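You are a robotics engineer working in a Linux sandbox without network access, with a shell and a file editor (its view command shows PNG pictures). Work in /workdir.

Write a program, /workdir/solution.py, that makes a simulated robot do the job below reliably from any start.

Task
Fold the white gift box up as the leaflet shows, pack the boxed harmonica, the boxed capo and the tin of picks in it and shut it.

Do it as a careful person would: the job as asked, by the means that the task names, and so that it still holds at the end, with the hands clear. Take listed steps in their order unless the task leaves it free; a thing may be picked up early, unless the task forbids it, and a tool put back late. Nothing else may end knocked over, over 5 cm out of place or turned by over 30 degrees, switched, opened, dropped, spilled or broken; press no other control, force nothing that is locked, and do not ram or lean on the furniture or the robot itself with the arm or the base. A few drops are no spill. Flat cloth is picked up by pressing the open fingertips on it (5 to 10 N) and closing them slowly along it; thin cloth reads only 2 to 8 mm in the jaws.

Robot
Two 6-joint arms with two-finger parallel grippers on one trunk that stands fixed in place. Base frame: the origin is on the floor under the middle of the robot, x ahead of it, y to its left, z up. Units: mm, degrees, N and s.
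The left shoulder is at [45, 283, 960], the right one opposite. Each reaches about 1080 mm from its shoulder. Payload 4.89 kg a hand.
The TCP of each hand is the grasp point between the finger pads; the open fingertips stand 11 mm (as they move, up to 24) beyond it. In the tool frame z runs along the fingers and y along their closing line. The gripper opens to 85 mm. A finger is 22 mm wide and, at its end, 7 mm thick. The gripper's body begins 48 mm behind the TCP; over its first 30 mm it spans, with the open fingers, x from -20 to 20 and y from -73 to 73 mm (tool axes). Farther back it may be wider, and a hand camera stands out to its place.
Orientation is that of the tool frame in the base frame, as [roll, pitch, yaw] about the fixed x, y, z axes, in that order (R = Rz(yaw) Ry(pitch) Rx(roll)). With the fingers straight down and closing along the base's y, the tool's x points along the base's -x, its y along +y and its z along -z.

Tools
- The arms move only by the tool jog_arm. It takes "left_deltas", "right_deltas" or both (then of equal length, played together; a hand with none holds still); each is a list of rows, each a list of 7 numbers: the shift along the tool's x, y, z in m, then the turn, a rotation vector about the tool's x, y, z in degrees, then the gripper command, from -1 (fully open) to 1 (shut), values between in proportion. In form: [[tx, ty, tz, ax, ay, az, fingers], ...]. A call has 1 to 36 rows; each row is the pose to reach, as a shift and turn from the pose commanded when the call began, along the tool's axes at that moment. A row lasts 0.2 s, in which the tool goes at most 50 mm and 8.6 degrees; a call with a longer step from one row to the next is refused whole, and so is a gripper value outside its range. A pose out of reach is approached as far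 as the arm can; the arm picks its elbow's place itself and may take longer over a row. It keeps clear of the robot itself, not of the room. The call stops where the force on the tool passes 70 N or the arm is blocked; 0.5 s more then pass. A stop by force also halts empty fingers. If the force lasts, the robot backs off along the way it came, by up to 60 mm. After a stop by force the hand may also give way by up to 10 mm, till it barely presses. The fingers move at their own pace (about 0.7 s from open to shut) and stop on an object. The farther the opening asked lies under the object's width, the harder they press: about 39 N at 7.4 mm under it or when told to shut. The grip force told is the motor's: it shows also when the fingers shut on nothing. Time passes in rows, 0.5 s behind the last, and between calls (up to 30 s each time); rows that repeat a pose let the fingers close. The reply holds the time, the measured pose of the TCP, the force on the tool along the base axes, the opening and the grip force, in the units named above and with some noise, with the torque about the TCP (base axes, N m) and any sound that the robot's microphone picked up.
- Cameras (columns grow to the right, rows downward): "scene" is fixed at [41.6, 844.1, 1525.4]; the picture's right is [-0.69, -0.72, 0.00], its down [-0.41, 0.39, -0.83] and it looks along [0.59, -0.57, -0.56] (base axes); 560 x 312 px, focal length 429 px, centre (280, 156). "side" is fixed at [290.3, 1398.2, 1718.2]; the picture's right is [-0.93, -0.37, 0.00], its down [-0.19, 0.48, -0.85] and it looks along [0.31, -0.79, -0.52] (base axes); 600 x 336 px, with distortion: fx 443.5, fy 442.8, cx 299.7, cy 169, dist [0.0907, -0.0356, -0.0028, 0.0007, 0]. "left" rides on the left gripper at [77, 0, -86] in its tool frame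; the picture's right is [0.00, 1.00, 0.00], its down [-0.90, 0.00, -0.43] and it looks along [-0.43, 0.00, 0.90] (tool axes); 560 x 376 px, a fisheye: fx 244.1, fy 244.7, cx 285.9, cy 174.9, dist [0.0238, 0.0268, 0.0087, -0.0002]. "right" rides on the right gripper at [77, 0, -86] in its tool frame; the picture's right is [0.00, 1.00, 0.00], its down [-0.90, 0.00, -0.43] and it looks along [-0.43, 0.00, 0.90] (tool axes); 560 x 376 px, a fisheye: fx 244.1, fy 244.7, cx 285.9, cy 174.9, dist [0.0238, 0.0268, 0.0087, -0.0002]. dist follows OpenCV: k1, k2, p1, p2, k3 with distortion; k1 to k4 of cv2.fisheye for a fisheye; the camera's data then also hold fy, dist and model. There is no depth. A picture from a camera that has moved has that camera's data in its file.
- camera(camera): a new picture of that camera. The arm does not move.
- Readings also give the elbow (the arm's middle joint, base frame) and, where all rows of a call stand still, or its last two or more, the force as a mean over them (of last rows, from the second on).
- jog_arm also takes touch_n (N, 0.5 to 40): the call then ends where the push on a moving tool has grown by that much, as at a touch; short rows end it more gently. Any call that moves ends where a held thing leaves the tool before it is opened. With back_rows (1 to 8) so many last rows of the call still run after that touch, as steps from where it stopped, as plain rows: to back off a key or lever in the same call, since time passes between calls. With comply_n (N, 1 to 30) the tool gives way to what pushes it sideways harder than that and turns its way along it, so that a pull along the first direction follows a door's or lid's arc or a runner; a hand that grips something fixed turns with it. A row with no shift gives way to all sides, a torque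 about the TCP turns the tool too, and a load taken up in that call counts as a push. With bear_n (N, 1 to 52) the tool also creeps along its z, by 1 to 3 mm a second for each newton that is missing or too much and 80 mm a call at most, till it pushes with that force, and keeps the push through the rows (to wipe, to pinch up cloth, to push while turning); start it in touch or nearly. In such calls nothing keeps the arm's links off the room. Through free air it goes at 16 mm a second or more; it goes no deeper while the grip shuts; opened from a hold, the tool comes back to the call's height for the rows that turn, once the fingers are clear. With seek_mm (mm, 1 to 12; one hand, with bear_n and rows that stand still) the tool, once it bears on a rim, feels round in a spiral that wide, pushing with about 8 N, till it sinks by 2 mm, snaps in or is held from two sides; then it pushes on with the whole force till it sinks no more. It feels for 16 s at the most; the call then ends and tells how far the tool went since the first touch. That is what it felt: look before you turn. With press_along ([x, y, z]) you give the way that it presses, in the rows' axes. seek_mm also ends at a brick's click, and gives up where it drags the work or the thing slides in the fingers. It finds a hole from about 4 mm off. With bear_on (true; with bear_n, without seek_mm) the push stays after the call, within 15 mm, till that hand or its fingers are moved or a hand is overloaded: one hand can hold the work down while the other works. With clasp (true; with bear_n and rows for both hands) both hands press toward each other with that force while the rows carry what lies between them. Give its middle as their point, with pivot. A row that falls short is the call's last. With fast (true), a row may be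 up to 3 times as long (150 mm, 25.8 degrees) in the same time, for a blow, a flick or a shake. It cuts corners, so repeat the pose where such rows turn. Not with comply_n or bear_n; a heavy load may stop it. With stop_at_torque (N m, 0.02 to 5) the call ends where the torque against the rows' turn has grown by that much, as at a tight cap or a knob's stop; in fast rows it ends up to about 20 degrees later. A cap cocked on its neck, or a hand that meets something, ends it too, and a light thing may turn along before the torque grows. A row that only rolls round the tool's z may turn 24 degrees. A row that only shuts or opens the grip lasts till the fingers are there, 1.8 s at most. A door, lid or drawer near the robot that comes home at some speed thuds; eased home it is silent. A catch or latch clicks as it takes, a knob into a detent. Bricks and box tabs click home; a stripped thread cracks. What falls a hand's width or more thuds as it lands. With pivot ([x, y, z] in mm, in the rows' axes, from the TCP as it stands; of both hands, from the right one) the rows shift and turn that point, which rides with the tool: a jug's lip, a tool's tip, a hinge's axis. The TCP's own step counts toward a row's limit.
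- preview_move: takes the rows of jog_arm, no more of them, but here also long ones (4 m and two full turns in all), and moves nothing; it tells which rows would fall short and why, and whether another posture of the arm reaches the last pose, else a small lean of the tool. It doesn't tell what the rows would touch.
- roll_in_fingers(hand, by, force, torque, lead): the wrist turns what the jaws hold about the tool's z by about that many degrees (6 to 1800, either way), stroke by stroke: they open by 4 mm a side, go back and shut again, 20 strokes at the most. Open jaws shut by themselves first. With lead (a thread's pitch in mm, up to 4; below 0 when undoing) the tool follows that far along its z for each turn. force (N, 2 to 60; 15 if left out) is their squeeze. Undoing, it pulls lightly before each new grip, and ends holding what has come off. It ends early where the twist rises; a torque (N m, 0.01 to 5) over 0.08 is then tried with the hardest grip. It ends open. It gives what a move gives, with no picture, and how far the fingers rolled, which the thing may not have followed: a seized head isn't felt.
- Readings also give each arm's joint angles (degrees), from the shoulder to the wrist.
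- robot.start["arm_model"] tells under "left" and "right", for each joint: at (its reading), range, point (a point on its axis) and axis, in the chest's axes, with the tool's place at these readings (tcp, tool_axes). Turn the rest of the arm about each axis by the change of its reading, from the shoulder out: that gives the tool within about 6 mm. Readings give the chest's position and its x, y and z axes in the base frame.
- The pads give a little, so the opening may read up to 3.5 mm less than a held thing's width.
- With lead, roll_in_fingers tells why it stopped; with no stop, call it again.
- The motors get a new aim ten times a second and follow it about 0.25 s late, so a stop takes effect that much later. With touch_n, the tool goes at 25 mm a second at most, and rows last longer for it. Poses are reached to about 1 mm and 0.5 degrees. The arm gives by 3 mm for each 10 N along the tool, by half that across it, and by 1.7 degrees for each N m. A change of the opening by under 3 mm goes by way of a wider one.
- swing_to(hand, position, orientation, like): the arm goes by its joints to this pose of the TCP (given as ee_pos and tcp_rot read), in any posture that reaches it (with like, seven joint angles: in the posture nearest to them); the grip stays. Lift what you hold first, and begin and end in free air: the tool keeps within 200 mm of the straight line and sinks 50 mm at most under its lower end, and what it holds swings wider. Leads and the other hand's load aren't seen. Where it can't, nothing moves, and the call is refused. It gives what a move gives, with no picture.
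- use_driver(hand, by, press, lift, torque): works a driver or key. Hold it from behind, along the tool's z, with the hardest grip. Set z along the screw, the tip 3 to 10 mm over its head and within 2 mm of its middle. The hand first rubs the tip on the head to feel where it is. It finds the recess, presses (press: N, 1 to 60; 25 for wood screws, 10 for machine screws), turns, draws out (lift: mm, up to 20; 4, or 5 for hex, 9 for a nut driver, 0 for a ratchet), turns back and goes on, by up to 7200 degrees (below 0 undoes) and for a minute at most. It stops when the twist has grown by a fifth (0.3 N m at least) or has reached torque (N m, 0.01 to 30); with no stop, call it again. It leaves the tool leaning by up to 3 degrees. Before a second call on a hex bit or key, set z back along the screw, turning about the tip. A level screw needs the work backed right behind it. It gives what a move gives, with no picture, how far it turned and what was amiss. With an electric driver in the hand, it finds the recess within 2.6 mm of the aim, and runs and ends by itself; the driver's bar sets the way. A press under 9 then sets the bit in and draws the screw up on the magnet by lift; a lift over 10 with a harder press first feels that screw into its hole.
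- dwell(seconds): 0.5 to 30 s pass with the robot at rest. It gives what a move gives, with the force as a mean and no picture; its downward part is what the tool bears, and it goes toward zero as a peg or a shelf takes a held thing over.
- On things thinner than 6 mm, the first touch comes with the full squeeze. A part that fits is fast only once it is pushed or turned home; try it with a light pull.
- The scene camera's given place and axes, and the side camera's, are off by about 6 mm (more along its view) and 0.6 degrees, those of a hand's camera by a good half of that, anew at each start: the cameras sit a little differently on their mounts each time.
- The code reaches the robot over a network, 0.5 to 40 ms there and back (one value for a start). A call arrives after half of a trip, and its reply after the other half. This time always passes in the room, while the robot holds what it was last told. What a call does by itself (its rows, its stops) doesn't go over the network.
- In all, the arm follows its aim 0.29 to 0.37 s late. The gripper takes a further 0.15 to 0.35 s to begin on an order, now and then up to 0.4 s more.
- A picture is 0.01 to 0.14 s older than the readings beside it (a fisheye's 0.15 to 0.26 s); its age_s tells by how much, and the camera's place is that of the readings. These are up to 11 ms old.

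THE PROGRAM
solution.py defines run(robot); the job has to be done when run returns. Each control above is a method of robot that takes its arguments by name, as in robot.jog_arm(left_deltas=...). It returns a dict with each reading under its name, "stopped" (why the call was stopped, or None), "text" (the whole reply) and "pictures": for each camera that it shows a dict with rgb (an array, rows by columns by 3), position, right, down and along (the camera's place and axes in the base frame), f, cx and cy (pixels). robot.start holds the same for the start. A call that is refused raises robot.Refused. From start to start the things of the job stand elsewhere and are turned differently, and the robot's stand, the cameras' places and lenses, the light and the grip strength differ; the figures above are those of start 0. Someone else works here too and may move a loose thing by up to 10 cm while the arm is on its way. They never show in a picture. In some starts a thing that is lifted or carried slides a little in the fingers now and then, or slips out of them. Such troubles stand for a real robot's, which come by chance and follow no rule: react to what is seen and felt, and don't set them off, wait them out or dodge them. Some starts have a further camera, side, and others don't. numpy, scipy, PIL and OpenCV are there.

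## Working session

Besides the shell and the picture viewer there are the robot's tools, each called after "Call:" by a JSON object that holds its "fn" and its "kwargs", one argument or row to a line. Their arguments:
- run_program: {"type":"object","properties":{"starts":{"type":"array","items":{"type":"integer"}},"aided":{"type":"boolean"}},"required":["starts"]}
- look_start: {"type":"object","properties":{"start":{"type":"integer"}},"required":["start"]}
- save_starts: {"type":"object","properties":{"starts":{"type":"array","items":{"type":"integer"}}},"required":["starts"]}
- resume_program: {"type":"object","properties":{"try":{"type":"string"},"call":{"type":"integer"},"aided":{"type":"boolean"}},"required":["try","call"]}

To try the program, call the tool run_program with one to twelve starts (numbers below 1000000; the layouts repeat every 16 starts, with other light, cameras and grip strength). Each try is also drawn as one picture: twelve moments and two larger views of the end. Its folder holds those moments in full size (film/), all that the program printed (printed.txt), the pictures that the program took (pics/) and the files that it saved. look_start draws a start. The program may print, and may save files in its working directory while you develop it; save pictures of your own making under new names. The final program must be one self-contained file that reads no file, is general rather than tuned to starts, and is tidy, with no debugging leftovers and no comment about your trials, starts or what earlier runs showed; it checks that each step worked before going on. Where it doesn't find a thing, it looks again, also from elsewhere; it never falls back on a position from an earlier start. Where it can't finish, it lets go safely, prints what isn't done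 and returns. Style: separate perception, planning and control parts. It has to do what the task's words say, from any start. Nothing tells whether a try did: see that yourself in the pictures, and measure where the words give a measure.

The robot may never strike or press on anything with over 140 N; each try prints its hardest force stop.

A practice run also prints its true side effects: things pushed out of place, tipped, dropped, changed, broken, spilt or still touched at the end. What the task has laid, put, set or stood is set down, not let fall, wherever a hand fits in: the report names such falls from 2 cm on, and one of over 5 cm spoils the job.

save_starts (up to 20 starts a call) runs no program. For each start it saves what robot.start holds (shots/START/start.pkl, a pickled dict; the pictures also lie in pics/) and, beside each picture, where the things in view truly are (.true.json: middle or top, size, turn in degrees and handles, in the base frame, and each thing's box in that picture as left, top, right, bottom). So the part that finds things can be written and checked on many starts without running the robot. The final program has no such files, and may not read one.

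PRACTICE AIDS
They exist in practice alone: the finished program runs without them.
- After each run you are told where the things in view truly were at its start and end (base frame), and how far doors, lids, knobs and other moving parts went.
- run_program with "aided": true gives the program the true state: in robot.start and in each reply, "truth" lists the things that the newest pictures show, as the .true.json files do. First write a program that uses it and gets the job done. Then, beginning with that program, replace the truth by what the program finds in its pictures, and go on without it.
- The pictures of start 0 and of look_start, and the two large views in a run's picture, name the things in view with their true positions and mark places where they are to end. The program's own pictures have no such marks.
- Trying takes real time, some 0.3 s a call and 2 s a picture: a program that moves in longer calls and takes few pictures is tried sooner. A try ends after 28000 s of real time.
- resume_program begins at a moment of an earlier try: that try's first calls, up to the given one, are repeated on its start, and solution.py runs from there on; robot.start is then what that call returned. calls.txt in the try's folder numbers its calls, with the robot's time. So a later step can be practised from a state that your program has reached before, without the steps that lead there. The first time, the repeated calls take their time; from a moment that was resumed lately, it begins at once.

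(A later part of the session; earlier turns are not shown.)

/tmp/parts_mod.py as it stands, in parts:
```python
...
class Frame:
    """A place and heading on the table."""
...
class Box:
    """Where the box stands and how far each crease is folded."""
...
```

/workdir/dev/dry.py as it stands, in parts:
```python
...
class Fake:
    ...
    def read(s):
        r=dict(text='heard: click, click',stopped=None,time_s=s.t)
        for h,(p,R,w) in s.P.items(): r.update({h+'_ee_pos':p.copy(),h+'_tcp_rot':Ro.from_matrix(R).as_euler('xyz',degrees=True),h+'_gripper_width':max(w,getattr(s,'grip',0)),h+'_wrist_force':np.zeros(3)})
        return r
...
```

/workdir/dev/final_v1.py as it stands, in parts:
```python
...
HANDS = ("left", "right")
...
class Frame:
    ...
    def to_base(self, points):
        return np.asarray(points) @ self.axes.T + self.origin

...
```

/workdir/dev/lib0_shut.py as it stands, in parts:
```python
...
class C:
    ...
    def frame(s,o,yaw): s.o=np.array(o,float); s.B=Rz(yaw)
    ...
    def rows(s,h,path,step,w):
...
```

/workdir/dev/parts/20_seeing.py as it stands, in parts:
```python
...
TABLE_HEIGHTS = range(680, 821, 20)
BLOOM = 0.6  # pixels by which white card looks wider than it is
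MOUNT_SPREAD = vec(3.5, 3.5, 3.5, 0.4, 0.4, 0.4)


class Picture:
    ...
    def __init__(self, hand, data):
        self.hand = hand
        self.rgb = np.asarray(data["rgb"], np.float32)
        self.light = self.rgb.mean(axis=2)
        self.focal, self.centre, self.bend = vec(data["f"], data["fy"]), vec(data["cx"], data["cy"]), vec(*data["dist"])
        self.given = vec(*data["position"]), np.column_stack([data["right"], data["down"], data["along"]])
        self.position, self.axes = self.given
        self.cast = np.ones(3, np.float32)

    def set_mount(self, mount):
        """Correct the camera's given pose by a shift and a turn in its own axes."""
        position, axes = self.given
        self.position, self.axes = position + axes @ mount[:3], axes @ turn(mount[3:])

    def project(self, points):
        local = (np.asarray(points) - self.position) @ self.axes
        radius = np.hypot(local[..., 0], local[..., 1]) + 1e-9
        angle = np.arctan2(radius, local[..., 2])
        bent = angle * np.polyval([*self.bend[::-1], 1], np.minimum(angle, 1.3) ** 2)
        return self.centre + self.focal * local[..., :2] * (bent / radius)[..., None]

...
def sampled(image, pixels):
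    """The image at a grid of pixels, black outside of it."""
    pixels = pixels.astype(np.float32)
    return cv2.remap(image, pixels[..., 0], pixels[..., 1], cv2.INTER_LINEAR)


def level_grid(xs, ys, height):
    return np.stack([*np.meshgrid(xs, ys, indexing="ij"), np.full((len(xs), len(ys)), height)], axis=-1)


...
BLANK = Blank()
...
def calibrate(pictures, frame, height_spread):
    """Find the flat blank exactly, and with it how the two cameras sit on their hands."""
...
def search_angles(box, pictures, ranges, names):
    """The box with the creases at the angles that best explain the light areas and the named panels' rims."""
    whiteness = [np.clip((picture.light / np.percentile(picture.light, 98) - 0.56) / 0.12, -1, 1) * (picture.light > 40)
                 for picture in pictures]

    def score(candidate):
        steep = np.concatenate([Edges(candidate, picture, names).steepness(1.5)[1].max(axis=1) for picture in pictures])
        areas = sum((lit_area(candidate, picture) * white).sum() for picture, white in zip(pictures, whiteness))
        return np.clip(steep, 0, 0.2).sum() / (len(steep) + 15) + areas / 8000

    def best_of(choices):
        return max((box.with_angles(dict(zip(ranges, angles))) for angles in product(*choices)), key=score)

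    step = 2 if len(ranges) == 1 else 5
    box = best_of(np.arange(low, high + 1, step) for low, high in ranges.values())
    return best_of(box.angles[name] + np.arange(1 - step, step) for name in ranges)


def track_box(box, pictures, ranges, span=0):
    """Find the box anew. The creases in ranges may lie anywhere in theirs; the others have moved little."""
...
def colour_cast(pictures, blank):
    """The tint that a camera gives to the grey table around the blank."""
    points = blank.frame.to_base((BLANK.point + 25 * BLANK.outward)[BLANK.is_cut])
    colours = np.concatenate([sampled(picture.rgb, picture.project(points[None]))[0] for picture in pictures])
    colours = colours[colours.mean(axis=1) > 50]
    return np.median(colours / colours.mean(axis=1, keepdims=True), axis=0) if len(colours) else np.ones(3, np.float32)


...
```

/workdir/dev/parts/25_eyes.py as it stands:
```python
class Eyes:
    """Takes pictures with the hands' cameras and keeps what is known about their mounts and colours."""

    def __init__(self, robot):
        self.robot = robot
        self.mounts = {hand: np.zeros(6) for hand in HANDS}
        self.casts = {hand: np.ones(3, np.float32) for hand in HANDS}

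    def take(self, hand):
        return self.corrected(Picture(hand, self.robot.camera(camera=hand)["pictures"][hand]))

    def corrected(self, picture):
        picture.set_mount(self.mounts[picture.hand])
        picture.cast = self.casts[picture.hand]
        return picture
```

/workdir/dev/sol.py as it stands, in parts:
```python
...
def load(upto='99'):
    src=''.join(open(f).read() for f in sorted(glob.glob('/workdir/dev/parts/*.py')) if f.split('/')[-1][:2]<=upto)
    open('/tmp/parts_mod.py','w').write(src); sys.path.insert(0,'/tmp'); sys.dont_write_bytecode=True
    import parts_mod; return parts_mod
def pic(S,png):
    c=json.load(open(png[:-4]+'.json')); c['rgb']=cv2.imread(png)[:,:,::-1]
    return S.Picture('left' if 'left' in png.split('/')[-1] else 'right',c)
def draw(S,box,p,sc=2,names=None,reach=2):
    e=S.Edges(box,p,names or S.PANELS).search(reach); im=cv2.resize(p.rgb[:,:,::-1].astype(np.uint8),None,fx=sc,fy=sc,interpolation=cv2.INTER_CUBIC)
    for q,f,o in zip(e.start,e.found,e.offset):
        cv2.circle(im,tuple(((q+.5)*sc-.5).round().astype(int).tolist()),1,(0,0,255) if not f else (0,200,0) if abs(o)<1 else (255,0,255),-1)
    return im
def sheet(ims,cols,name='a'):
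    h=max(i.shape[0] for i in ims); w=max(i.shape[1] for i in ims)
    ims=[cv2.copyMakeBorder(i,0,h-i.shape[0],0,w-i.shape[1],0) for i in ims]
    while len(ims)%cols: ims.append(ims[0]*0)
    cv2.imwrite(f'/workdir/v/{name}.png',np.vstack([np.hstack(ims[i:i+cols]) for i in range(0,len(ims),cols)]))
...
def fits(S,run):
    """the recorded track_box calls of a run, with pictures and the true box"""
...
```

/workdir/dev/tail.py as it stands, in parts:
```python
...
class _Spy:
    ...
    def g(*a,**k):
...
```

View /tmp/s39.png

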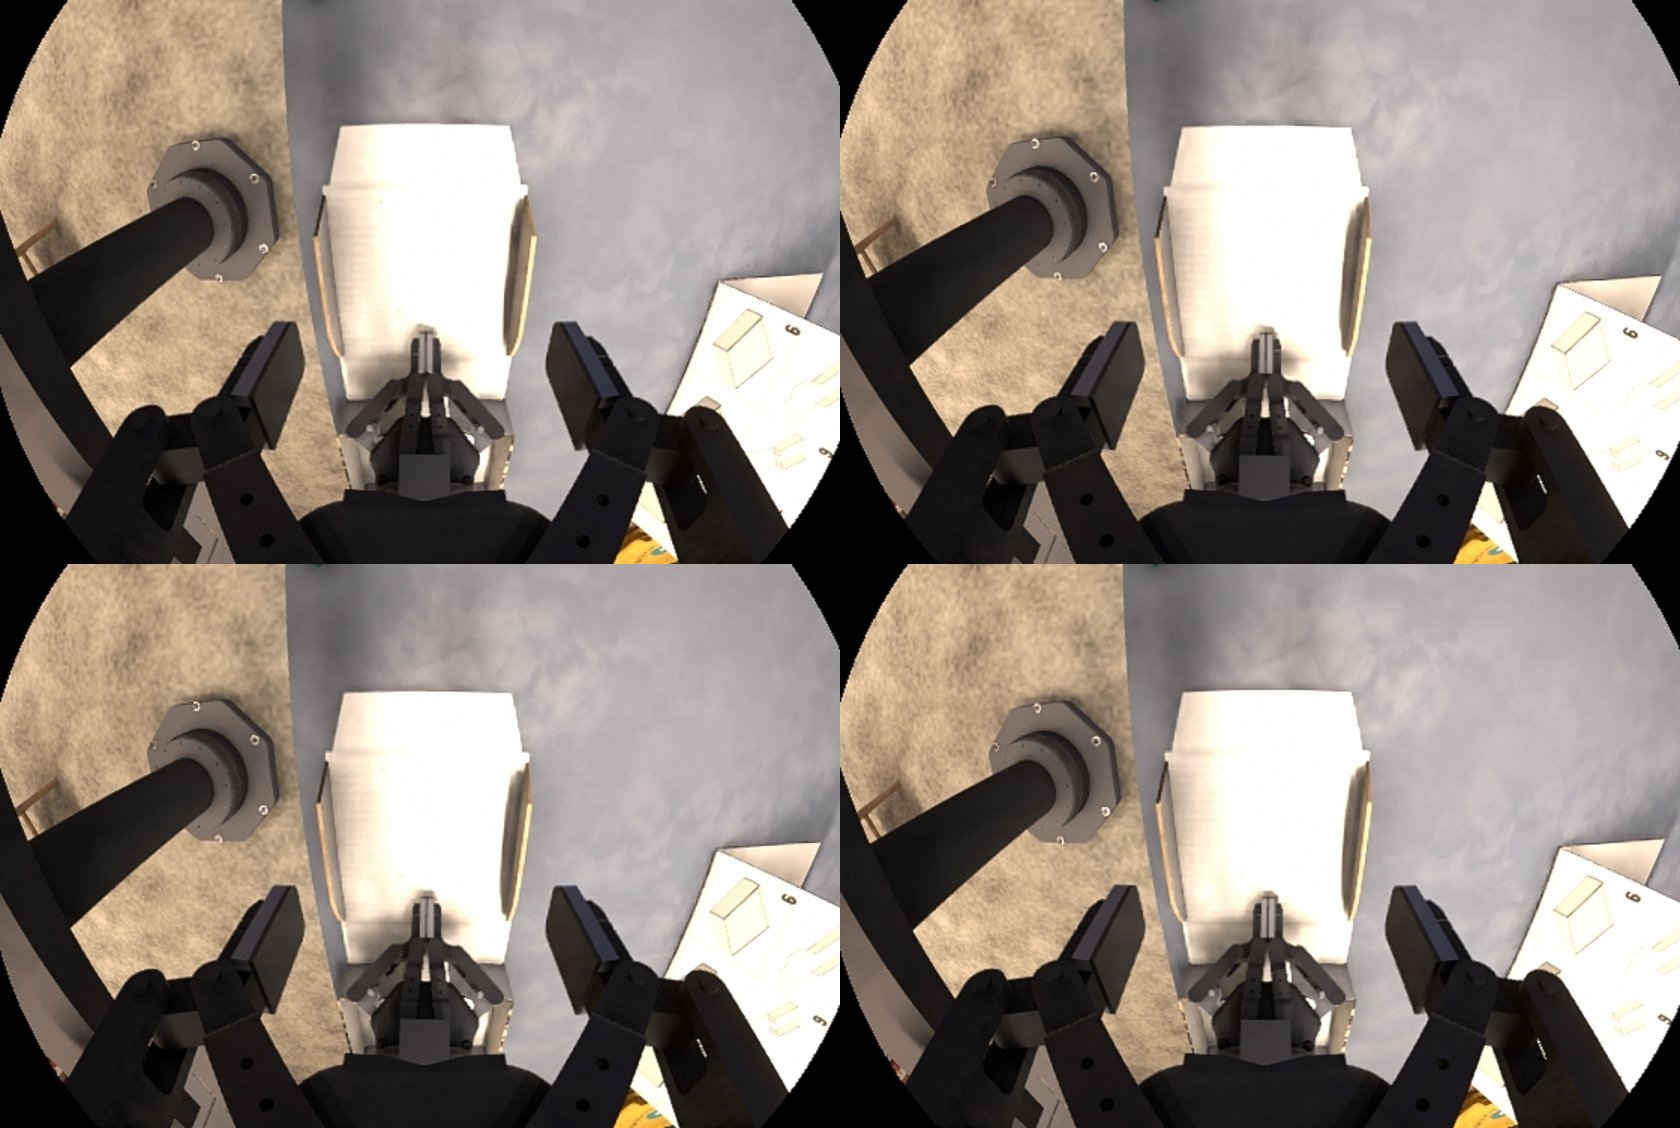

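```bash
cd /workdir && cat > dev/t39.py <<'EOF'
import sys; sys.path.insert(0,'/workdir/dev')
from sol import *
S=load(); d='/workdir/runs/064_start39/pics/'
fs=sorted(f for f in glob.glob(d+'*.png') if ('left' in f or 'right' in f) and '000' not in f.split('/')[-1])
P=[pic(S,f) for f in fs[:8]]
try: mounts=pickle.load(open('/tmp/m39.pkl','rb'))
except Exception:
    fit,mounts=S.calibrate(P,S.Frame(749,-28,740,-1),0.2); print(fit.box.frame,fit.met,fit.share,mounts); pickle.dump(mounts,open('/tmp/m39.pkl','wb'))
box=S.Box(S.Frame(675,-74,740,0.3),{**S.LATCHED,'near back ear':84,'far back ear':84})
ims=[]
for n,name in ((180,'near wing'),(199,'far wing'),(211,'far wing'),(223,'far wing'),(235,'far wing'),(246,'far wing')):
    p=pic(S,d+f'{n}_left.png'); p.set_mount(mounts['left'])
    r=S.track_box(box,[p],{name:(0,110)}); box=r.box
    print(n,box.frame,r.met,round(r.share,2),{k:round(v,1) for k,v in box.angles.items() if 'wing' in k})
    ims.append(draw(S,box,p,3)[200:900,500:1200])
sheet(ims,3)
EOF
python3 dev/t39.py
```

```text
Frame(x=np.float64(749.5087202508889), y=np.float64(-28.842025163496334), z=np.float64(739.9942525280791), yaw=np.float64(-1.133940565350326)) 2272 0.9826989619377162 {'left': array([ 2.66395693,  1.39007718,  1.45414214,  0.26822678,  0.30349019,
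       -0.40665512]), 'right': array([-5.20670893, -4.11449636, -0.24184715, -0.58404325,  0.41519111,
       -0.2165482 ])}
180 Frame(x=np.float64(672.749916995208), y=np.float64(-74.75580358959304), z=740.0, yaw=np.float64(-0.35962734282580383)) 246 0.75 {'near wing': np.float64(93.3)}
199 Frame(x=np.float64(675.0064191888866), y=np.float64(-73.98687621450694), z=740.0, yaw=np.float64(0.3372639206923036)) 214 0.65 {'near wing': np.float64(93.9), 'far wing': np.float64(21.8)}
211 Frame(x=np.float64(675.8469424389293), y=np.float64(-73.52180200407685), z=740.0, yaw=np.float64(0.406254294525802)) 220 0.66 {'near wing': np.float64(93.8), 'far wing': np.float64(19.9)}
223 Frame(x=np.float64(676.08250191594), y=np.float64(-73.4395986923322), z=740.0, yaw=np.float64(0.452876087354639)) 227 0.69 {'near wing': np.float64(93.8), 'far wing': np.float64(20.0)}
235 Frame(x=np.float64(676.7194701038991), y=np.float64(-73.24117286910888), z=740.0, yaw=np.float64(0.5338406488642718)) 219 0.66 {'near wing': np.float64(93.9), 'far wing': np.float64(25.0)}
246 Frame(x=np.float64(676.6776667912968), y=np.float64(-73.53492244978183), z=740.0, yaw=np.float64(0.45927909183063853)) 215 0.65 {'near wing': np.float64(93.9), 'far wing': np.float64(20.7)}
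```

View /workdir/v/a.png

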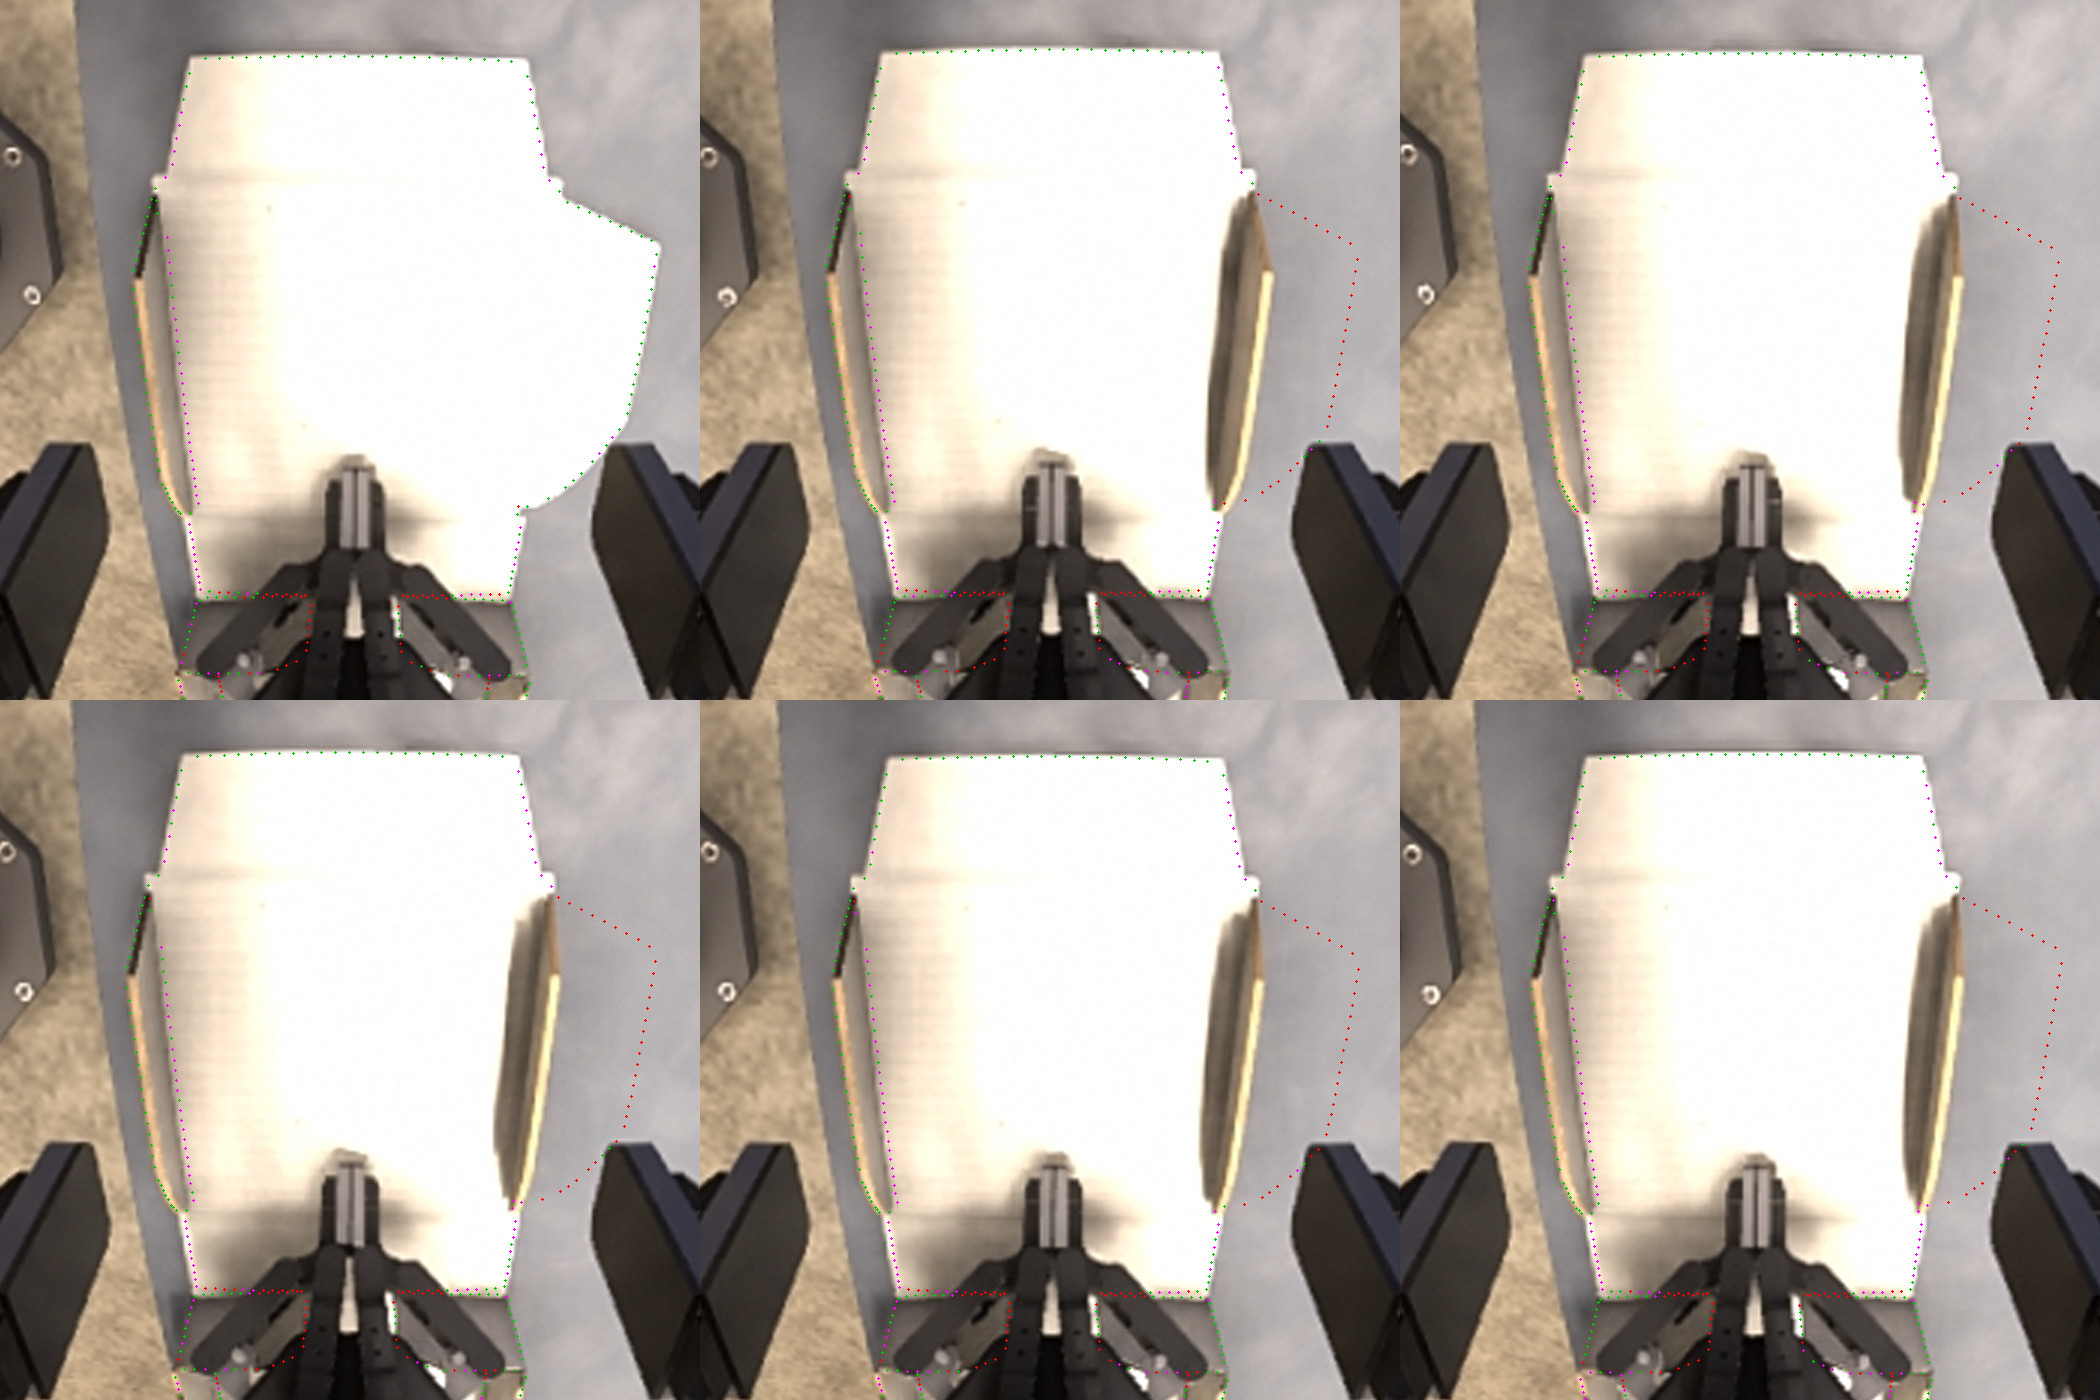

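```bash
cd /workdir && cat > dev/texp.py <<'EOF'
import sys; sys.path.insert(0,'/workdir/dev')
from sol import *
S=load(); rows=[]
for d in sorted(sum((glob.glob(f'/workdir/runs/{r}_*') for r in ('048','052','054','064')),[])):
    out=[]
    for h in ('left','right'):
        fs=[f for f in sorted(glob.glob(d+f'/pics/*_{h}.png'))][1:5]
        v=[]
        for f in fs:
            p=pic(S,f); g=S.level_grid(np.arange(730,1000,10.),np.arange(-400,400,10.),740); l=S.sampled(p.light,p.project(g)); l=l[l>42]
            v.append((np.percentile(l,30),np.percentile(p.light,98),(p.light>250).mean()))
        out.append(np.mean(v,0))
    rows.append((d.split('/')[-1],out))
for n,o in sorted(rows,key=lambda r:-max(x[0]/x[1] for x in r[1])): print(n,*['%3.0f/%3.0f=%.2f sat %.2f |'%(x[0],x[1],x[0]/x[1],x[2]) for x in o])
EOF
python3 dev/texp.py
```

```text
064_start39 169/255=0.66 sat 0.16 | 157/255=0.62 sat 0.14 |
052_start17 153/255=0.60 sat 0.15 | 120/236=0.51 sat 0.00 |
064_start44 127/243=0.52 sat 0.04 | 153/254=0.60 sat 0.13 |
054_start36 119/244=0.49 sat 0.03 | 147/255=0.58 sat 0.12 |
064_start49 123/225=0.55 sat 0.00 | 145/253=0.57 sat 0.08 |
054_start30 132/245=0.54 sat 0.02 | 139/251=0.55 sat 0.12 |
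048_start11 130/241=0.54 sat 0.01 | 118/218=0.54 sat 0.00 |
048_start3 135/249=0.54 sat 0.03 | 121/241=0.50 sat 0.02 |
054_start38 136/253=0.54 sat 0.08 | 122/247=0.49 sat 0.01 |
064_start46 120/225=0.54 sat 0.00 | 130/245=0.53 sat 0.02 |
048_start4 118/245=0.48 sat 0.02 | 135/253=0.53 sat 0.06 |
064_start40 134/252=0.53 sat 0.08 | 117/236=0.49 sat 0.01 |
054_start33 129/249=0.52 sat 0.04 | 129/243=0.53 sat 0.01 |
054_start37 115/225=0.51 sat 0.00 | 117/221=0.53 sat 0.00 |
064_start42 116/238=0.49 sat 0.03 | 123/235=0.53 sat 0.03 |
064_start50 133/255=0.52 sat 0.09 | 119/239=0.50 sat 0.01 |
064_start41 129/247=0.52 sat 0.06 |  80/161=0.50 sat 0.00 |
052_start19 110/221=0.50 sat 0.00 | 119/228=0.52 sat 0.01 |
064_start48 126/241=0.52 sat 0.01 | 118/235=0.50 sat 0.00 |
054_start35 132/254=0.52 sat 0.09 | 119/235=0.51 sat 0.00 |
052_start25 124/239=0.52 sat 0.01 |  93/201=0.46 sat 0.00 |
048_start7 131/252=0.52 sat 0.06 | 111/235=0.47 sat 0.01 |
052_start26 111/222=0.50 sat 0.00 | 127/246=0.51 sat 0.03 |
054_start27 126/247=0.51 sat 0.03 | 112/224=0.50 sat 0.00 |
048_start14 109/226=0.48 sat 0.00 | 126/249=0.51 sat 0.02 |
048_start6 126/250=0.51 sat 0.05 | 127/253=0.50 sat 0.05 |
054_start28 128/253=0.50 sat 0.07 | 124/250=0.50 sat 0.05 |
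048_start10 118/246=0.48 sat 0.03 | 127/253=0.50 sat 0.06 |
052_start20 117/244=0.48 sat 0.01 | 113/226=0.50 sat 0.00 |
054_start20 117/244=0.48 sat 0.01 | 113/226=0.50 sat 0.00 |
064_start43 113/230=0.49 sat 0.00 | 120/242=0.50 sat 0.01 |
052_start31 119/248=0.48 sat 0.03 | 122/246=0.50 sat 0.03 |
052_start24 113/229=0.49 sat 0.00 | 122/247=0.50 sat 0.03 |
048_start8 112/229=0.49 sat 0.00 | 126/255=0.49 sat 0.09 |
054_start34  93/193=0.48 sat 0.00 | 114/232=0.49 sat 0.01 |
054_start32 115/236=0.49 sat 0.00 | 106/220=0.48 sat 0.00 |
052_start16 114/233=0.49 sat 0.00 | 112/234=0.48 sat 0.00 |
064_start47 118/246=0.48 sat 0.02 | 117/240=0.49 sat 0.02 |
048_start2 103/216=0.48 sat 0.00 | 114/234=0.49 sat 0.00 |
048_start9 107/229=0.47 sat 0.00 | 120/249=0.48 sat 0.02 |
052_start22 121/252=0.48 sat 0.04 | 118/247=0.48 sat 0.04 |
052_start21 105/224=0.47 sat 0.00 | 113/236=0.48 sat 0.00 |
048_start12 113/236=0.48 sat 0.01 | 112/233=0.48 sat 0.00 |
064_start45 106/230=0.46 sat 0.00 |  89/188=0.48 sat 0.00 |
052_start18 105/223=0.47 sat 0.00 |  98/207=0.47 sat 0.00 |
048_start13 103/233=0.44 sat 0.00 | 110/232=0.47 sat 0.00 |
052_start23 107/230=0.47 sat 0.00 | 112/244=0.46 sat 0.01 |
054_start29  99/228=0.43 sat 0.00 |  90/198=0.45 sat 0.00 |
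```

```bash
cd /workdir && nproc && free -g | head -2 && grep -n "cast" dev/parts/*.py dev/*.py | cut -c1-190 && cat dev/titem.py
```

```text
2
               total        used        free      shared  buff/cache   available
Mem:               3           0           3           0           0           3
dev/parts/20_seeing.py:18:        self.cast = np.ones(3, np.float32)
dev/parts/20_seeing.py:303:def colour_cast(pictures, blank):
dev/parts/20_seeing.py:384:    colours = cv2.GaussianBlur(picture.rgb / picture.cast, (0, 0), 0.7)
dev/parts/25_eyes.py:7:        self.casts = {hand: np.ones(3, np.float32) for hand in HANDS}
dev/parts/25_eyes.py:14:        picture.cast = self.casts[picture.hand]
dev/parts/50_setting.py:41:    eyes.casts = {hand: colour_cast([picture for picture in pictures if picture.hand == hand], bench.box) for hand in HANDS}
dev/final_v1.py:223:        self.cast = np.ones(3, np.float32)
dev/final_v1.py:508:def colour_cast(pictures, blank):
dev/final_v1.py:589:    colours = cv2.GaussianBlur(picture.rgb / picture.cast, (0, 0), 0.7)
dev/final_v1.py:636:        self.casts = {hand: np.ones(3, np.float32) for hand in HANDS}
dev/final_v1.py:643:        picture.cast = self.casts[picture.hand]
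dev/final_v1.py:1128:    eyes.casts = {hand: colour_cast([picture for picture in pictures if picture.hand == hand], bench.box) for hand in HANDS}
dev/sol.py:33:                p=pic(S,J[i][0][:-5]+'.png'); p.set_mount(f['mounts'][h]); p.cast=f['casts'][h]; p.file=J[i][0].split('/')[-1][:-5]; P.append(p)
dev/tail.py:43:    _FITS.append(dict(n=S.n,k=len(pictures),frame=tuple(box.frame.__dict__.values()),angles=box.angles,ranges=ranges,span=span,mounts=_B[0].eyes.mounts,casts=_B[0].eyes.casts,
dev/tail.py:67:    return dict(frame=fr(B.box.frame),angles=B.box.angles,mounts=B.eyes.mounts,casts=B.eyes.casts,holder=B.holder,aim=B.hands.aim,opening=B.hands.opening,
dev/tail.py:70:    B.box=Box(Frame(*s['frame']),s['angles']); B.eyes.mounts=s['mounts']; B.eyes.casts=s['casts']; B.holder=s['holder']; B.hands.aim=s['aim']; B.hands.opening=s['opening']; B.
dev/titem.py:17:            p=sol.pic(S,f); p.set_mount(st['mounts'][cam]); p.cast=st['casts'][cam]
import sys,glob,pickle,json,numpy as np,cv2
sys.path.insert(0,'/workdir/dev'); import sol
S=sol.load()
def pictures(run):
    d=glob.glob('/workdir/runs/'+run)[0]
    T=[t for t in pickle.load(open(d+'/truths.pkl','rb')) if t[1] in('left','right')]
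    F=[f for f in sorted(glob.glob(d+'/pics/*.png')) if ('left' in f[-12:] or 'right' in f[-12:]) and '/000_' not in f]
    st=pickle.load(open(d+'/state1.pkl','rb'))[1]
    # pictures that came with moves are not saved in truths: match from the end
    return d,T,F,st
if __name__=='__main__':
    rows=[];ims=[]
    for d in sorted(glob.glob('/workdir/runs/'+sys.argv[1]+'*')):
        d,T,F,st=pictures(d.split('/')[-1])
        assert len(T)==len(F),(len(T),len(F))
        for (n,cam,t),f in zip(T,F):
            p=sol.pic(S,f); p.set_mount(st['mounts'][cam]); p.cast=st['casts'][cam]
            for it in S.ITEMS:
                x=[v for k,v in t.items() if it.name in k]
                s=S.find_item(p,it,740+(2.8 if x and x[0]['centre'][2]-740-it.size[2]/2>1.5 else 0))
                if x:
                    c=np.array(x[0]['centre'],float); true=S.Sighting(S.Frame(c[0],c[1],c[2]-it.size[2]/2,x[0]['yaw']+90*(it is not S.TIN and 0)),it.size)
                    px=p.project(c); dist=np.linalg.norm(c-p.position)
                    rows.append((d[-10:],f[-13:-4],it.name[:3],int(dist),px.round().astype(int).tolist(),s and round(s.misfit,1),s and round(float(np.hypot(s.frame.x-c[0],s.frame.y-c[1])),1),c[2]-740-it.size[2]/2>1.5,f))
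                elif s: rows.append((d[-10:],f[-13:-4],it.name[:3],-1,None,round(s.misfit,1),(round(s.frame.x),round(s.frame.y)),False,f))
    pickle.dump(rows,open('/tmp/rows.pkl','wb'))
    for nm in('tin','har','cap'):
      for inbox in (0,1):
        R=[r for r in rows if r[2]==nm and 0<r[3]<400 and r[7]==inbox and 60<r[4][0]<500 and 25<r[4][1]<260]
        m=[r[5] for r in R if r[5] is not None]; e=[r[6] for r in R if r[5] is not None]
        print(nm,'inbox',inbox,'n',len(R),'found',len(m),'misfit',np.percentile(m,[10,50,90,100]).round(1),'err',np.percentile(e,[50,90,100]).round(1))
    print('ghosts',[r[:7] for r in rows if r[3]<0])
```

```bash
cd /workdir && python3 - <<'EOF'
import re
p='dev/parts/20_seeing.py'; s=open(p).read()
s=s.replace('''BLOOM = 0.6  # pixels by which white card looks wider than it is
''','''BLOOM = 0.6  # pixels by which white card looks wider than it is
GREY = 120  # the table's brightness in a balanced picture
''')
s=s.replace('''        self.rgb = np.asarray(data["rgb"], np.float32)
        self.light = self.rgb.mean(axis=2)
''','''        self.raw = np.asarray(data["rgb"], np.float32)
        self.rgb, self.light = self.raw, self.raw.mean(axis=2)
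''')
s=s.replace('''        self.position, self.axes = self.given
        self.cast = np.ones(3, np.float32)
''','''        self.position, self.axes = self.given

    def balance(self, table_colour):
        """Undo the camera's brightness and colour cast, given the colour in which it shows the grey table."""
        self.rgb = self.raw * GREY / np.float32(table_colour)
        self.light = self.rgb.mean(axis=2)
''')
s=s.replace('''    whiteness = [np.clip((picture.light / np.percentile(picture.light, 98) - 0.56) / 0.12, -1, 1) * (picture.light > 40)
                 for picture in pictures]
''','''    whiteness = [np.clip(4 * (picture.rgb.min(axis=2) / GREY - 1.12), -1, 1) * (picture.light > 40) for picture in pictures]
''')
s=s.replace('''def colour_cast(pictures, blank):
    """The tint that a camera gives to the grey table around the blank."""
    points = blank.frame.to_base((BLANK.point + 25 * BLANK.outward)[BLANK.is_cut])
    colours = np.concatenate([sampled(picture.rgb, picture.project(points[None]))[0] for picture in pictures])
    colours = colours[colours.mean(axis=1) > 50]
    return np.median(colours / colours.mean(axis=1, keepdims=True), axis=0) if len(colours) else np.ones(3, np.float32)
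''','''def table_colour(pictures, blank):
    """The colour that a camera gives to the grey table around the blank."""
    points = blank.frame.to_base((BLANK.point + 25 * BLANK.outward)[BLANK.is_cut])
    colours = np.concatenate([sampled(picture.raw, picture.project(points[None]))[0] for picture in pictures])
    colours = colours[colours.mean(axis=1) > 50]
    return np.median(colours, axis=0) if len(colours) else GREY
''')
s=s.replace("cv2.GaussianBlur(picture.rgb / picture.cast, (0, 0), 0.7)","cv2.GaussianBlur(picture.rgb, (0, 0), 0.7)")
open(p,'w').write(s)
p='dev/parts/25_eyes.py'; s=open(p).read()
s=s.replace("self.casts = {hand: np.ones(3, np.float32) for hand in HANDS}","self.table_colours = dict.fromkeys(HANDS, GREY)").replace("picture.cast = self.casts[picture.hand]","picture.balance(self.table_colours[picture.hand])")
open(p,'w').write(s)
p='dev/parts/50_setting.py'; s=open(p).read()
s=s.replace("eyes.casts = {hand: colour_cast([picture for picture in pictures if picture.hand == hand], bench.box) for hand in HANDS}","eyes.table_colours = {hand: table_colour([p for p in pictures if p.hand == hand], bench.box) for hand in HANDS}")
open(p,'w').write(s)
p='dev/tail.py'; s=open(p).read(); s=s.replace('eyes.casts','eyes.table_colours'); open(p,'w').write(s)
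EOF
cat > dev/tgain.py <<'EOF'
# tgain.py old|new LEVEL RUNS... : replays looks with the table's brightness scaled to LEVEL (0 = as is)
import sys,os; os.environ['OMP_NUM_THREADS']='1'; sys.path.insert(0,'/workdir/dev')
from sol import *; import importlib.util,time
cv2.setNumThreads(1)
def module(which):
    src=open('/workdir/dev/final_v1.py').read() if which=='old' else ''.join(open(f).read() for f in sorted(glob.glob('/workdir/dev/parts/*.py')))
    m=types.ModuleType('m'+which); sys.modules['m'+which]=m; exec(compile(src,'m','exec'),m.__dict__); return m
N=module('new')
def survey_colours(d,gain=None):
    F=pickle.load(open(d+'/fits.pkl','rb'))[0]; out={}
    for h in N.HANDS:
        P=[pic(N,f) for f in sorted(glob.glob(d+f'/pics/*_{h}.png'))[1:5]]
        for p in P:
            p.set_mount(F['mounts'][h])
            if gain: p.raw=expose(p.raw,gain[h])
        out[h]=N.table_colour(P,N.Box(N.Frame(*F['frame'])))
    return out
def expose(rgb,g): return np.minimum(rgb*np.float32(g),255).astype(np.float32)
def prepare(S,p,g,col):
    if S is N: p.raw=expose(p.raw,g); p.balance(col)
    else: p.rgb=expose(p.rgb,g); p.light=p.rgb.mean(axis=2); p.cast=(col/col.mean()).astype(np.float32)
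if __name__=='__main__':
    which,level=sys.argv[1],float(sys.argv[2]); S=N if which=='new' else module('old'); ab=lambda n:''.join(w[0] for w in n.split()); rows=[]
    for d in [d for a in sys.argv[3:] for d in sorted(glob.glob('/workdir/runs/'+a+'*'))]:
        run=d.split('/')[-1]; c0=survey_colours(d); g={h:level/c0[h].mean() if level else 1 for h in c0}; col=survey_colours(d,g)
        for f in fits(S,run):
            t=f['true']
            if t is None or not f['box'].angles and not f['ranges']: continue
            for p in f['P']: prepare(S,p,g[p.hand],col[p.hand])
            r=S.track_box(f['box'],f['P'],f['ranges']); b=r.box
            e=float(np.hypot(b.frame.x-t.frame.x,b.frame.y-t.frame.y)); k=next(iter(f['ranges']),None)
            ae=float(b.angles[k]-t.angles[k]) if k in t.angles else 0
            rows.append((run,f['n'],k,e,ae,r.met,r.share,r.is_good))
            if e>4 or abs(ae)>8 or not r.is_good: print(' ',run[4:],f['n'],k,'pos %.1f ang %.0f met %d %.2f'%(e,ae,r.met,r.share),flush=True)
    for k in sorted({r[2] for r in rows},key=str):
        R=np.array([r[3:7] for r in rows if r[2]==k]); print(which,level,'%-15s'%k,len(R),'pos %.1f/%.1f ang %.1f/%.1f share %.2f/%.2f'%(np.median(R[:,0]),R[:,0].max(),np.median(R[:,1]),np.abs(R[:,1]).max(),np.median(R[:,3]),R[:,3].min()))
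EOF
(time python3 dev/tgain.py old 0 054 > /tmp/g_old0.txt 2>&1) 2>&1 | grep real & python3 dev/tgain.py new 0 054 > /tmp/g_new0.txt 2>&1; wait; cat /tmp/g_old0.txt /tmp/g_new0.txt
```

```text
real	1m24.184s
old 0.0 None            62 pos 0.6/1.4 ang 0.0/0.0 share 0.71/0.45
old 0.0 back wall       13 pos 0.9/1.7 ang -1.3/4.0 share 0.71/0.65
old 0.0 far back ear    12 pos 0.9/1.7 ang 0.3/0.5 share 0.70/0.64
old 0.0 far front ear   12 pos 1.1/1.8 ang 0.5/1.4 share 0.88/0.81
old 0.0 far side        13 pos 1.0/1.8 ang 2.3/3.4 share 0.78/0.72
old 0.0 far wing        12 pos 0.8/1.2 ang -1.1/3.5 share 0.72/0.66
old 0.0 flap            12 pos 1.0/1.8 ang 2.8/3.1 share 0.71/0.66
old 0.0 front wall      12 pos 0.7/1.4 ang 0.0/0.8 share 0.77/0.72
old 0.0 lid             1 pos 0.7/0.7 ang 5.4/5.4 share 0.72/0.72
old 0.0 near back ear   12 pos 0.8/2.3 ang 0.3/0.9 share 0.69/0.62
old 0.0 near front ear  12 pos 1.0/1.8 ang 0.6/1.2 share 0.86/0.77
old 0.0 near side       12 pos 0.9/1.4 ang 3.0/3.7 share 0.90/0.87
old 0.0 near wing       12 pos 0.7/1.0 ang -0.4/4.3 share 0.77/0.74
  start34 287 None pos 0.6 ang 0 met 154 0.33
new 0.0 None            62 pos 0.6/1.4 ang 0.0/0.0 share 0.71/0.33
new 0.0 back wall       13 pos 0.7/1.8 ang -1.3/4.0 share 0.72/0.68
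new 0.0 far back ear    12 pos 0.9/1.6 ang 0.3/0.9 share 0.70/0.65
new 0.0 far front ear   12 pos 1.1/1.8 ang 0.5/1.3 share 0.88/0.81
new 0.0 far side        13 pos 1.0/1.8 ang 2.9/3.3 share 0.78/0.73
new 0.0 far wing        12 pos 0.9/1.2 ang -1.1/3.8 share 0.72/0.66
new 0.0 flap            12 pos 0.7/1.8 ang 2.9/3.8 share 0.71/0.66
new 0.0 front wall      12 pos 0.7/2.1 ang 0.1/1.8 share 0.78/0.70
new 0.0 lid             1 pos 0.7/0.7 ang 5.4/5.4 share 0.69/0.69
new 0.0 near back ear   12 pos 0.8/2.3 ang 0.4/1.1 share 0.67/0.61
new 0.0 near front ear  12 pos 1.0/1.8 ang 0.6/1.2 share 0.86/0.77
new 0.0 near side       12 pos 0.9/1.4 ang 3.0/3.7 share 0.90/0.87
new 0.0 near wing       12 pos 0.6/1.1 ang -0.2/4.8 share 0.76/0.73
```

```bash
cd /workdir && (python3 dev/tgain.py old 190 054 > /tmp/g_old.txt 2>&1; python3 dev/tgain.py new 65 054 > /tmp/g_new65.txt 2>&1) & (cd /workdir; python3 dev/tgain.py new 190 054 > /tmp/g_new.txt 2>&1;  python3 dev/tgain.py new 0 048 052 > /tmp/g_new0.txt 2>&1); wait; tail -25 /tmp/g_old.txt; cat /tmp/g_new.txt /tmp/g_new65.txt /tmp/g_new0.txt
```

```text
  start35 99 far side pos 0.6 ang -55 met 219 0.74
  start35 195 far wing pos 0.7 ang -83 met 196 0.66
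  start36 61 far side pos 0.4 ang -54 met 195 0.69
  start36 73 near front ear pos 1.2 ang -81 met 293 0.83
  start36 159 far wing pos 1.2 ang -67 met 218 0.63
  start37 59 near side pos 0.7 ang -89 met 181 0.70
  start37 77 far side pos 0.8 ang -55 met 219 0.73
  start37 176 far wing pos 1.4 ang -71 met 220 0.65
  start38 61 far side pos 1.4 ang -54 met 194 0.65
  start38 73 near front ear pos 1.4 ang -89 met 282 0.79
  start38 112 front wall pos 2.0 ang -12 met 214 0.69
  start38 158 far wing pos 0.6 ang -74 met 202 0.67
old 190.0 None            62 pos 0.7/1.5 ang 0.0/0.0 share 0.70/0.32
old 190.0 back wall       13 pos 1.0/2.6 ang -1.2/4.2 share 0.66/0.59
old 190.0 far back ear    12 pos 0.6/1.6 ang 0.0/0.7 share 0.63/0.57
old 190.0 far front ear   12 pos 1.2/2.1 ang 0.9/1.4 share 0.87/0.79
old 190.0 far side        13 pos 0.9/2.0 ang -54.2/55.9 share 0.71/0.63
old 190.0 far wing        12 pos 0.9/1.4 ang -71.2/82.6 share 0.65/0.60
old 190.0 flap            12 pos 1.2/2.5 ang -0.5/60.8 share 0.64/0.55
old 190.0 front wall      12 pos 0.9/4.0 ang -0.0/90.6 share 0.75/0.50
old 190.0 lid             1 pos 0.6/0.6 ang -25.3/25.3 share 0.54/0.54
old 190.0 near back ear   12 pos 0.8/1.9 ang 0.3/1.1 share 0.65/0.54
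old 190.0 near front ear  12 pos 1.1/2.2 ang -40.4/110.8 share 0.83/0.76
old 190.0 near side       12 pos 1.0/2.1 ang -25.4/90.0 share 0.79/0.55
old 190.0 near wing       12 pos 1.0/2.0 ang -1.5/70.1 share 0.72/0.55
  start34 287 None pos 0.5 ang 0 met 159 0.33
new 190.0 None            62 pos 0.6/1.5 ang 0.0/0.0 share 0.70/0.33
new 190.0 back wall       13 pos 1.1/2.0 ang -1.2/4.1 share 0.71/0.62
new 190.0 far back ear    12 pos 1.0/1.6 ang -0.0/0.9 share 0.69/0.56
new 190.0 far front ear   12 pos 1.2/2.0 ang 0.9/1.4 share 0.86/0.79
new 190.0 far side        13 pos 1.0/2.0 ang 2.5/3.8 share 0.78/0.70
new 190.0 far wing        12 pos 1.1/1.8 ang -0.9/4.5 share 0.70/0.64
new 190.0 flap            12 pos 1.3/2.5 ang 2.8/4.0 share 0.67/0.61
new 190.0 front wall      12 pos 0.8/2.4 ang 0.3/2.0 share 0.75/0.65
new 190.0 lid             1 pos 0.6/0.6 ang 5.4/5.4 share 0.71/0.71
new 190.0 near back ear   12 pos 0.9/2.3 ang 0.1/0.7 share 0.64/0.56
new 190.0 near front ear  12 pos 1.0/2.0 ang 0.6/1.4 share 0.85/0.75
new 190.0 near side       12 pos 0.9/2.1 ang 2.5/3.1 share 0.89/0.83
new 190.0 near wing       12 pos 1.2/1.9 ang -1.1/3.9 share 0.76/0.66
  start34 287 None pos 0.7 ang 0 met 147 0.33
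new 65.0 None            62 pos 0.6/1.4 ang 0.0/0.0 share 0.71/0.33
new 65.0 back wall       13 pos 0.7/1.7 ang -1.3/4.0 share 0.72/0.64
new 65.0 far back ear    12 pos 0.9/1.5 ang 0.2/0.9 share 0.70/0.66
new 65.0 far front ear   12 pos 1.1/1.8 ang 0.5/1.3 share 0.88/0.81
new 65.0 far side        13 pos 1.0/1.8 ang 2.9/3.3 share 0.79/0.73
new 65.0 far wing        12 pos 0.9/1.2 ang -1.1/3.7 share 0.72/0.66
new 65.0 flap            12 pos 0.7/1.8 ang 3.0/4.0 share 0.72/0.65
new 65.0 front wall      12 pos 0.7/2.1 ang 0.1/1.8 share 0.77/0.70
new 65.0 lid             1 pos 0.7/0.7 ang 5.4/5.4 share 0.70/0.70
new 65.0 near back ear   12 pos 0.8/2.3 ang 0.5/0.9 share 0.67/0.61
new 65.0 near front ear  12 pos 1.0/1.8 ang 0.6/1.2 share 0.86/0.76
new 65.0 near side       12 pos 0.9/1.4 ang 3.0/3.7 share 0.90/0.87
new 65.0 near wing       12 pos 0.6/1.1 ang -0.1/4.8 share 0.77/0.73
  start10 174 front wall pos 74.7 ang 76 met 79 0.21
  start10 176 front wall pos 75.6 ang 76 met 62 0.18
  start10 178 front wall pos 77.9 ang 76 met 97 0.23
  start16 131 front wall pos 4.3 ang 5 met 258 0.73
  start17 294 None pos 1.6 ang 0 met 138 0.26
  start20 71 far side pos 2.0 ang 13 met 198 0.72
  start20 76 far side pos 1.9 ang 12 met 196 0.71
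  start20 81 far side pos 2.1 ang 11 met 197 0.71
  start20 86 far side pos 0.8 ang 13 met 195 0.71
  start20 91 far side pos 1.1 ang 10 met 199 0.72
new 0.0 None            115 pos 0.6/1.6 ang 0.0/0.0 share 0.72/0.26
new 0.0 back wall       24 pos 1.1/2.6 ang -1.2/5.5 share 0.70/0.63
new 0.0 far back ear    22 pos 0.7/1.6 ang 0.3/0.7 share 0.72/0.65
new 0.0 far front ear   23 pos 0.5/1.5 ang 0.6/1.5 share 0.88/0.81
new 0.0 far side        29 pos 0.7/2.1 ang 3.0/13.1 share 0.76/0.71
new 0.0 far wing        22 pos 0.8/1.4 ang -1.0/3.9 share 0.71/0.68
new 0.0 flap            22 pos 1.0/2.2 ang 3.0/3.6 share 0.72/0.66
new 0.0 front wall      29 pos 0.8/77.9 ang 0.2/76.3 share 0.77/0.18
new 0.0 lid             1 pos 1.3/1.3 ang 4.9/4.9 share 0.66/0.66
new 0.0 near back ear   22 pos 0.9/2.3 ang 0.4/1.2 share 0.69/0.62
new 0.0 near front ear  23 pos 0.6/1.4 ang 0.7/1.2 share 0.87/0.79
new 0.0 near side       24 pos 0.7/1.8 ang 3.0/3.8 share 0.88/0.76
new 0.0 near wing       22 pos 0.9/1.7 ang -0.6/1.5 share 0.78/0.72
```

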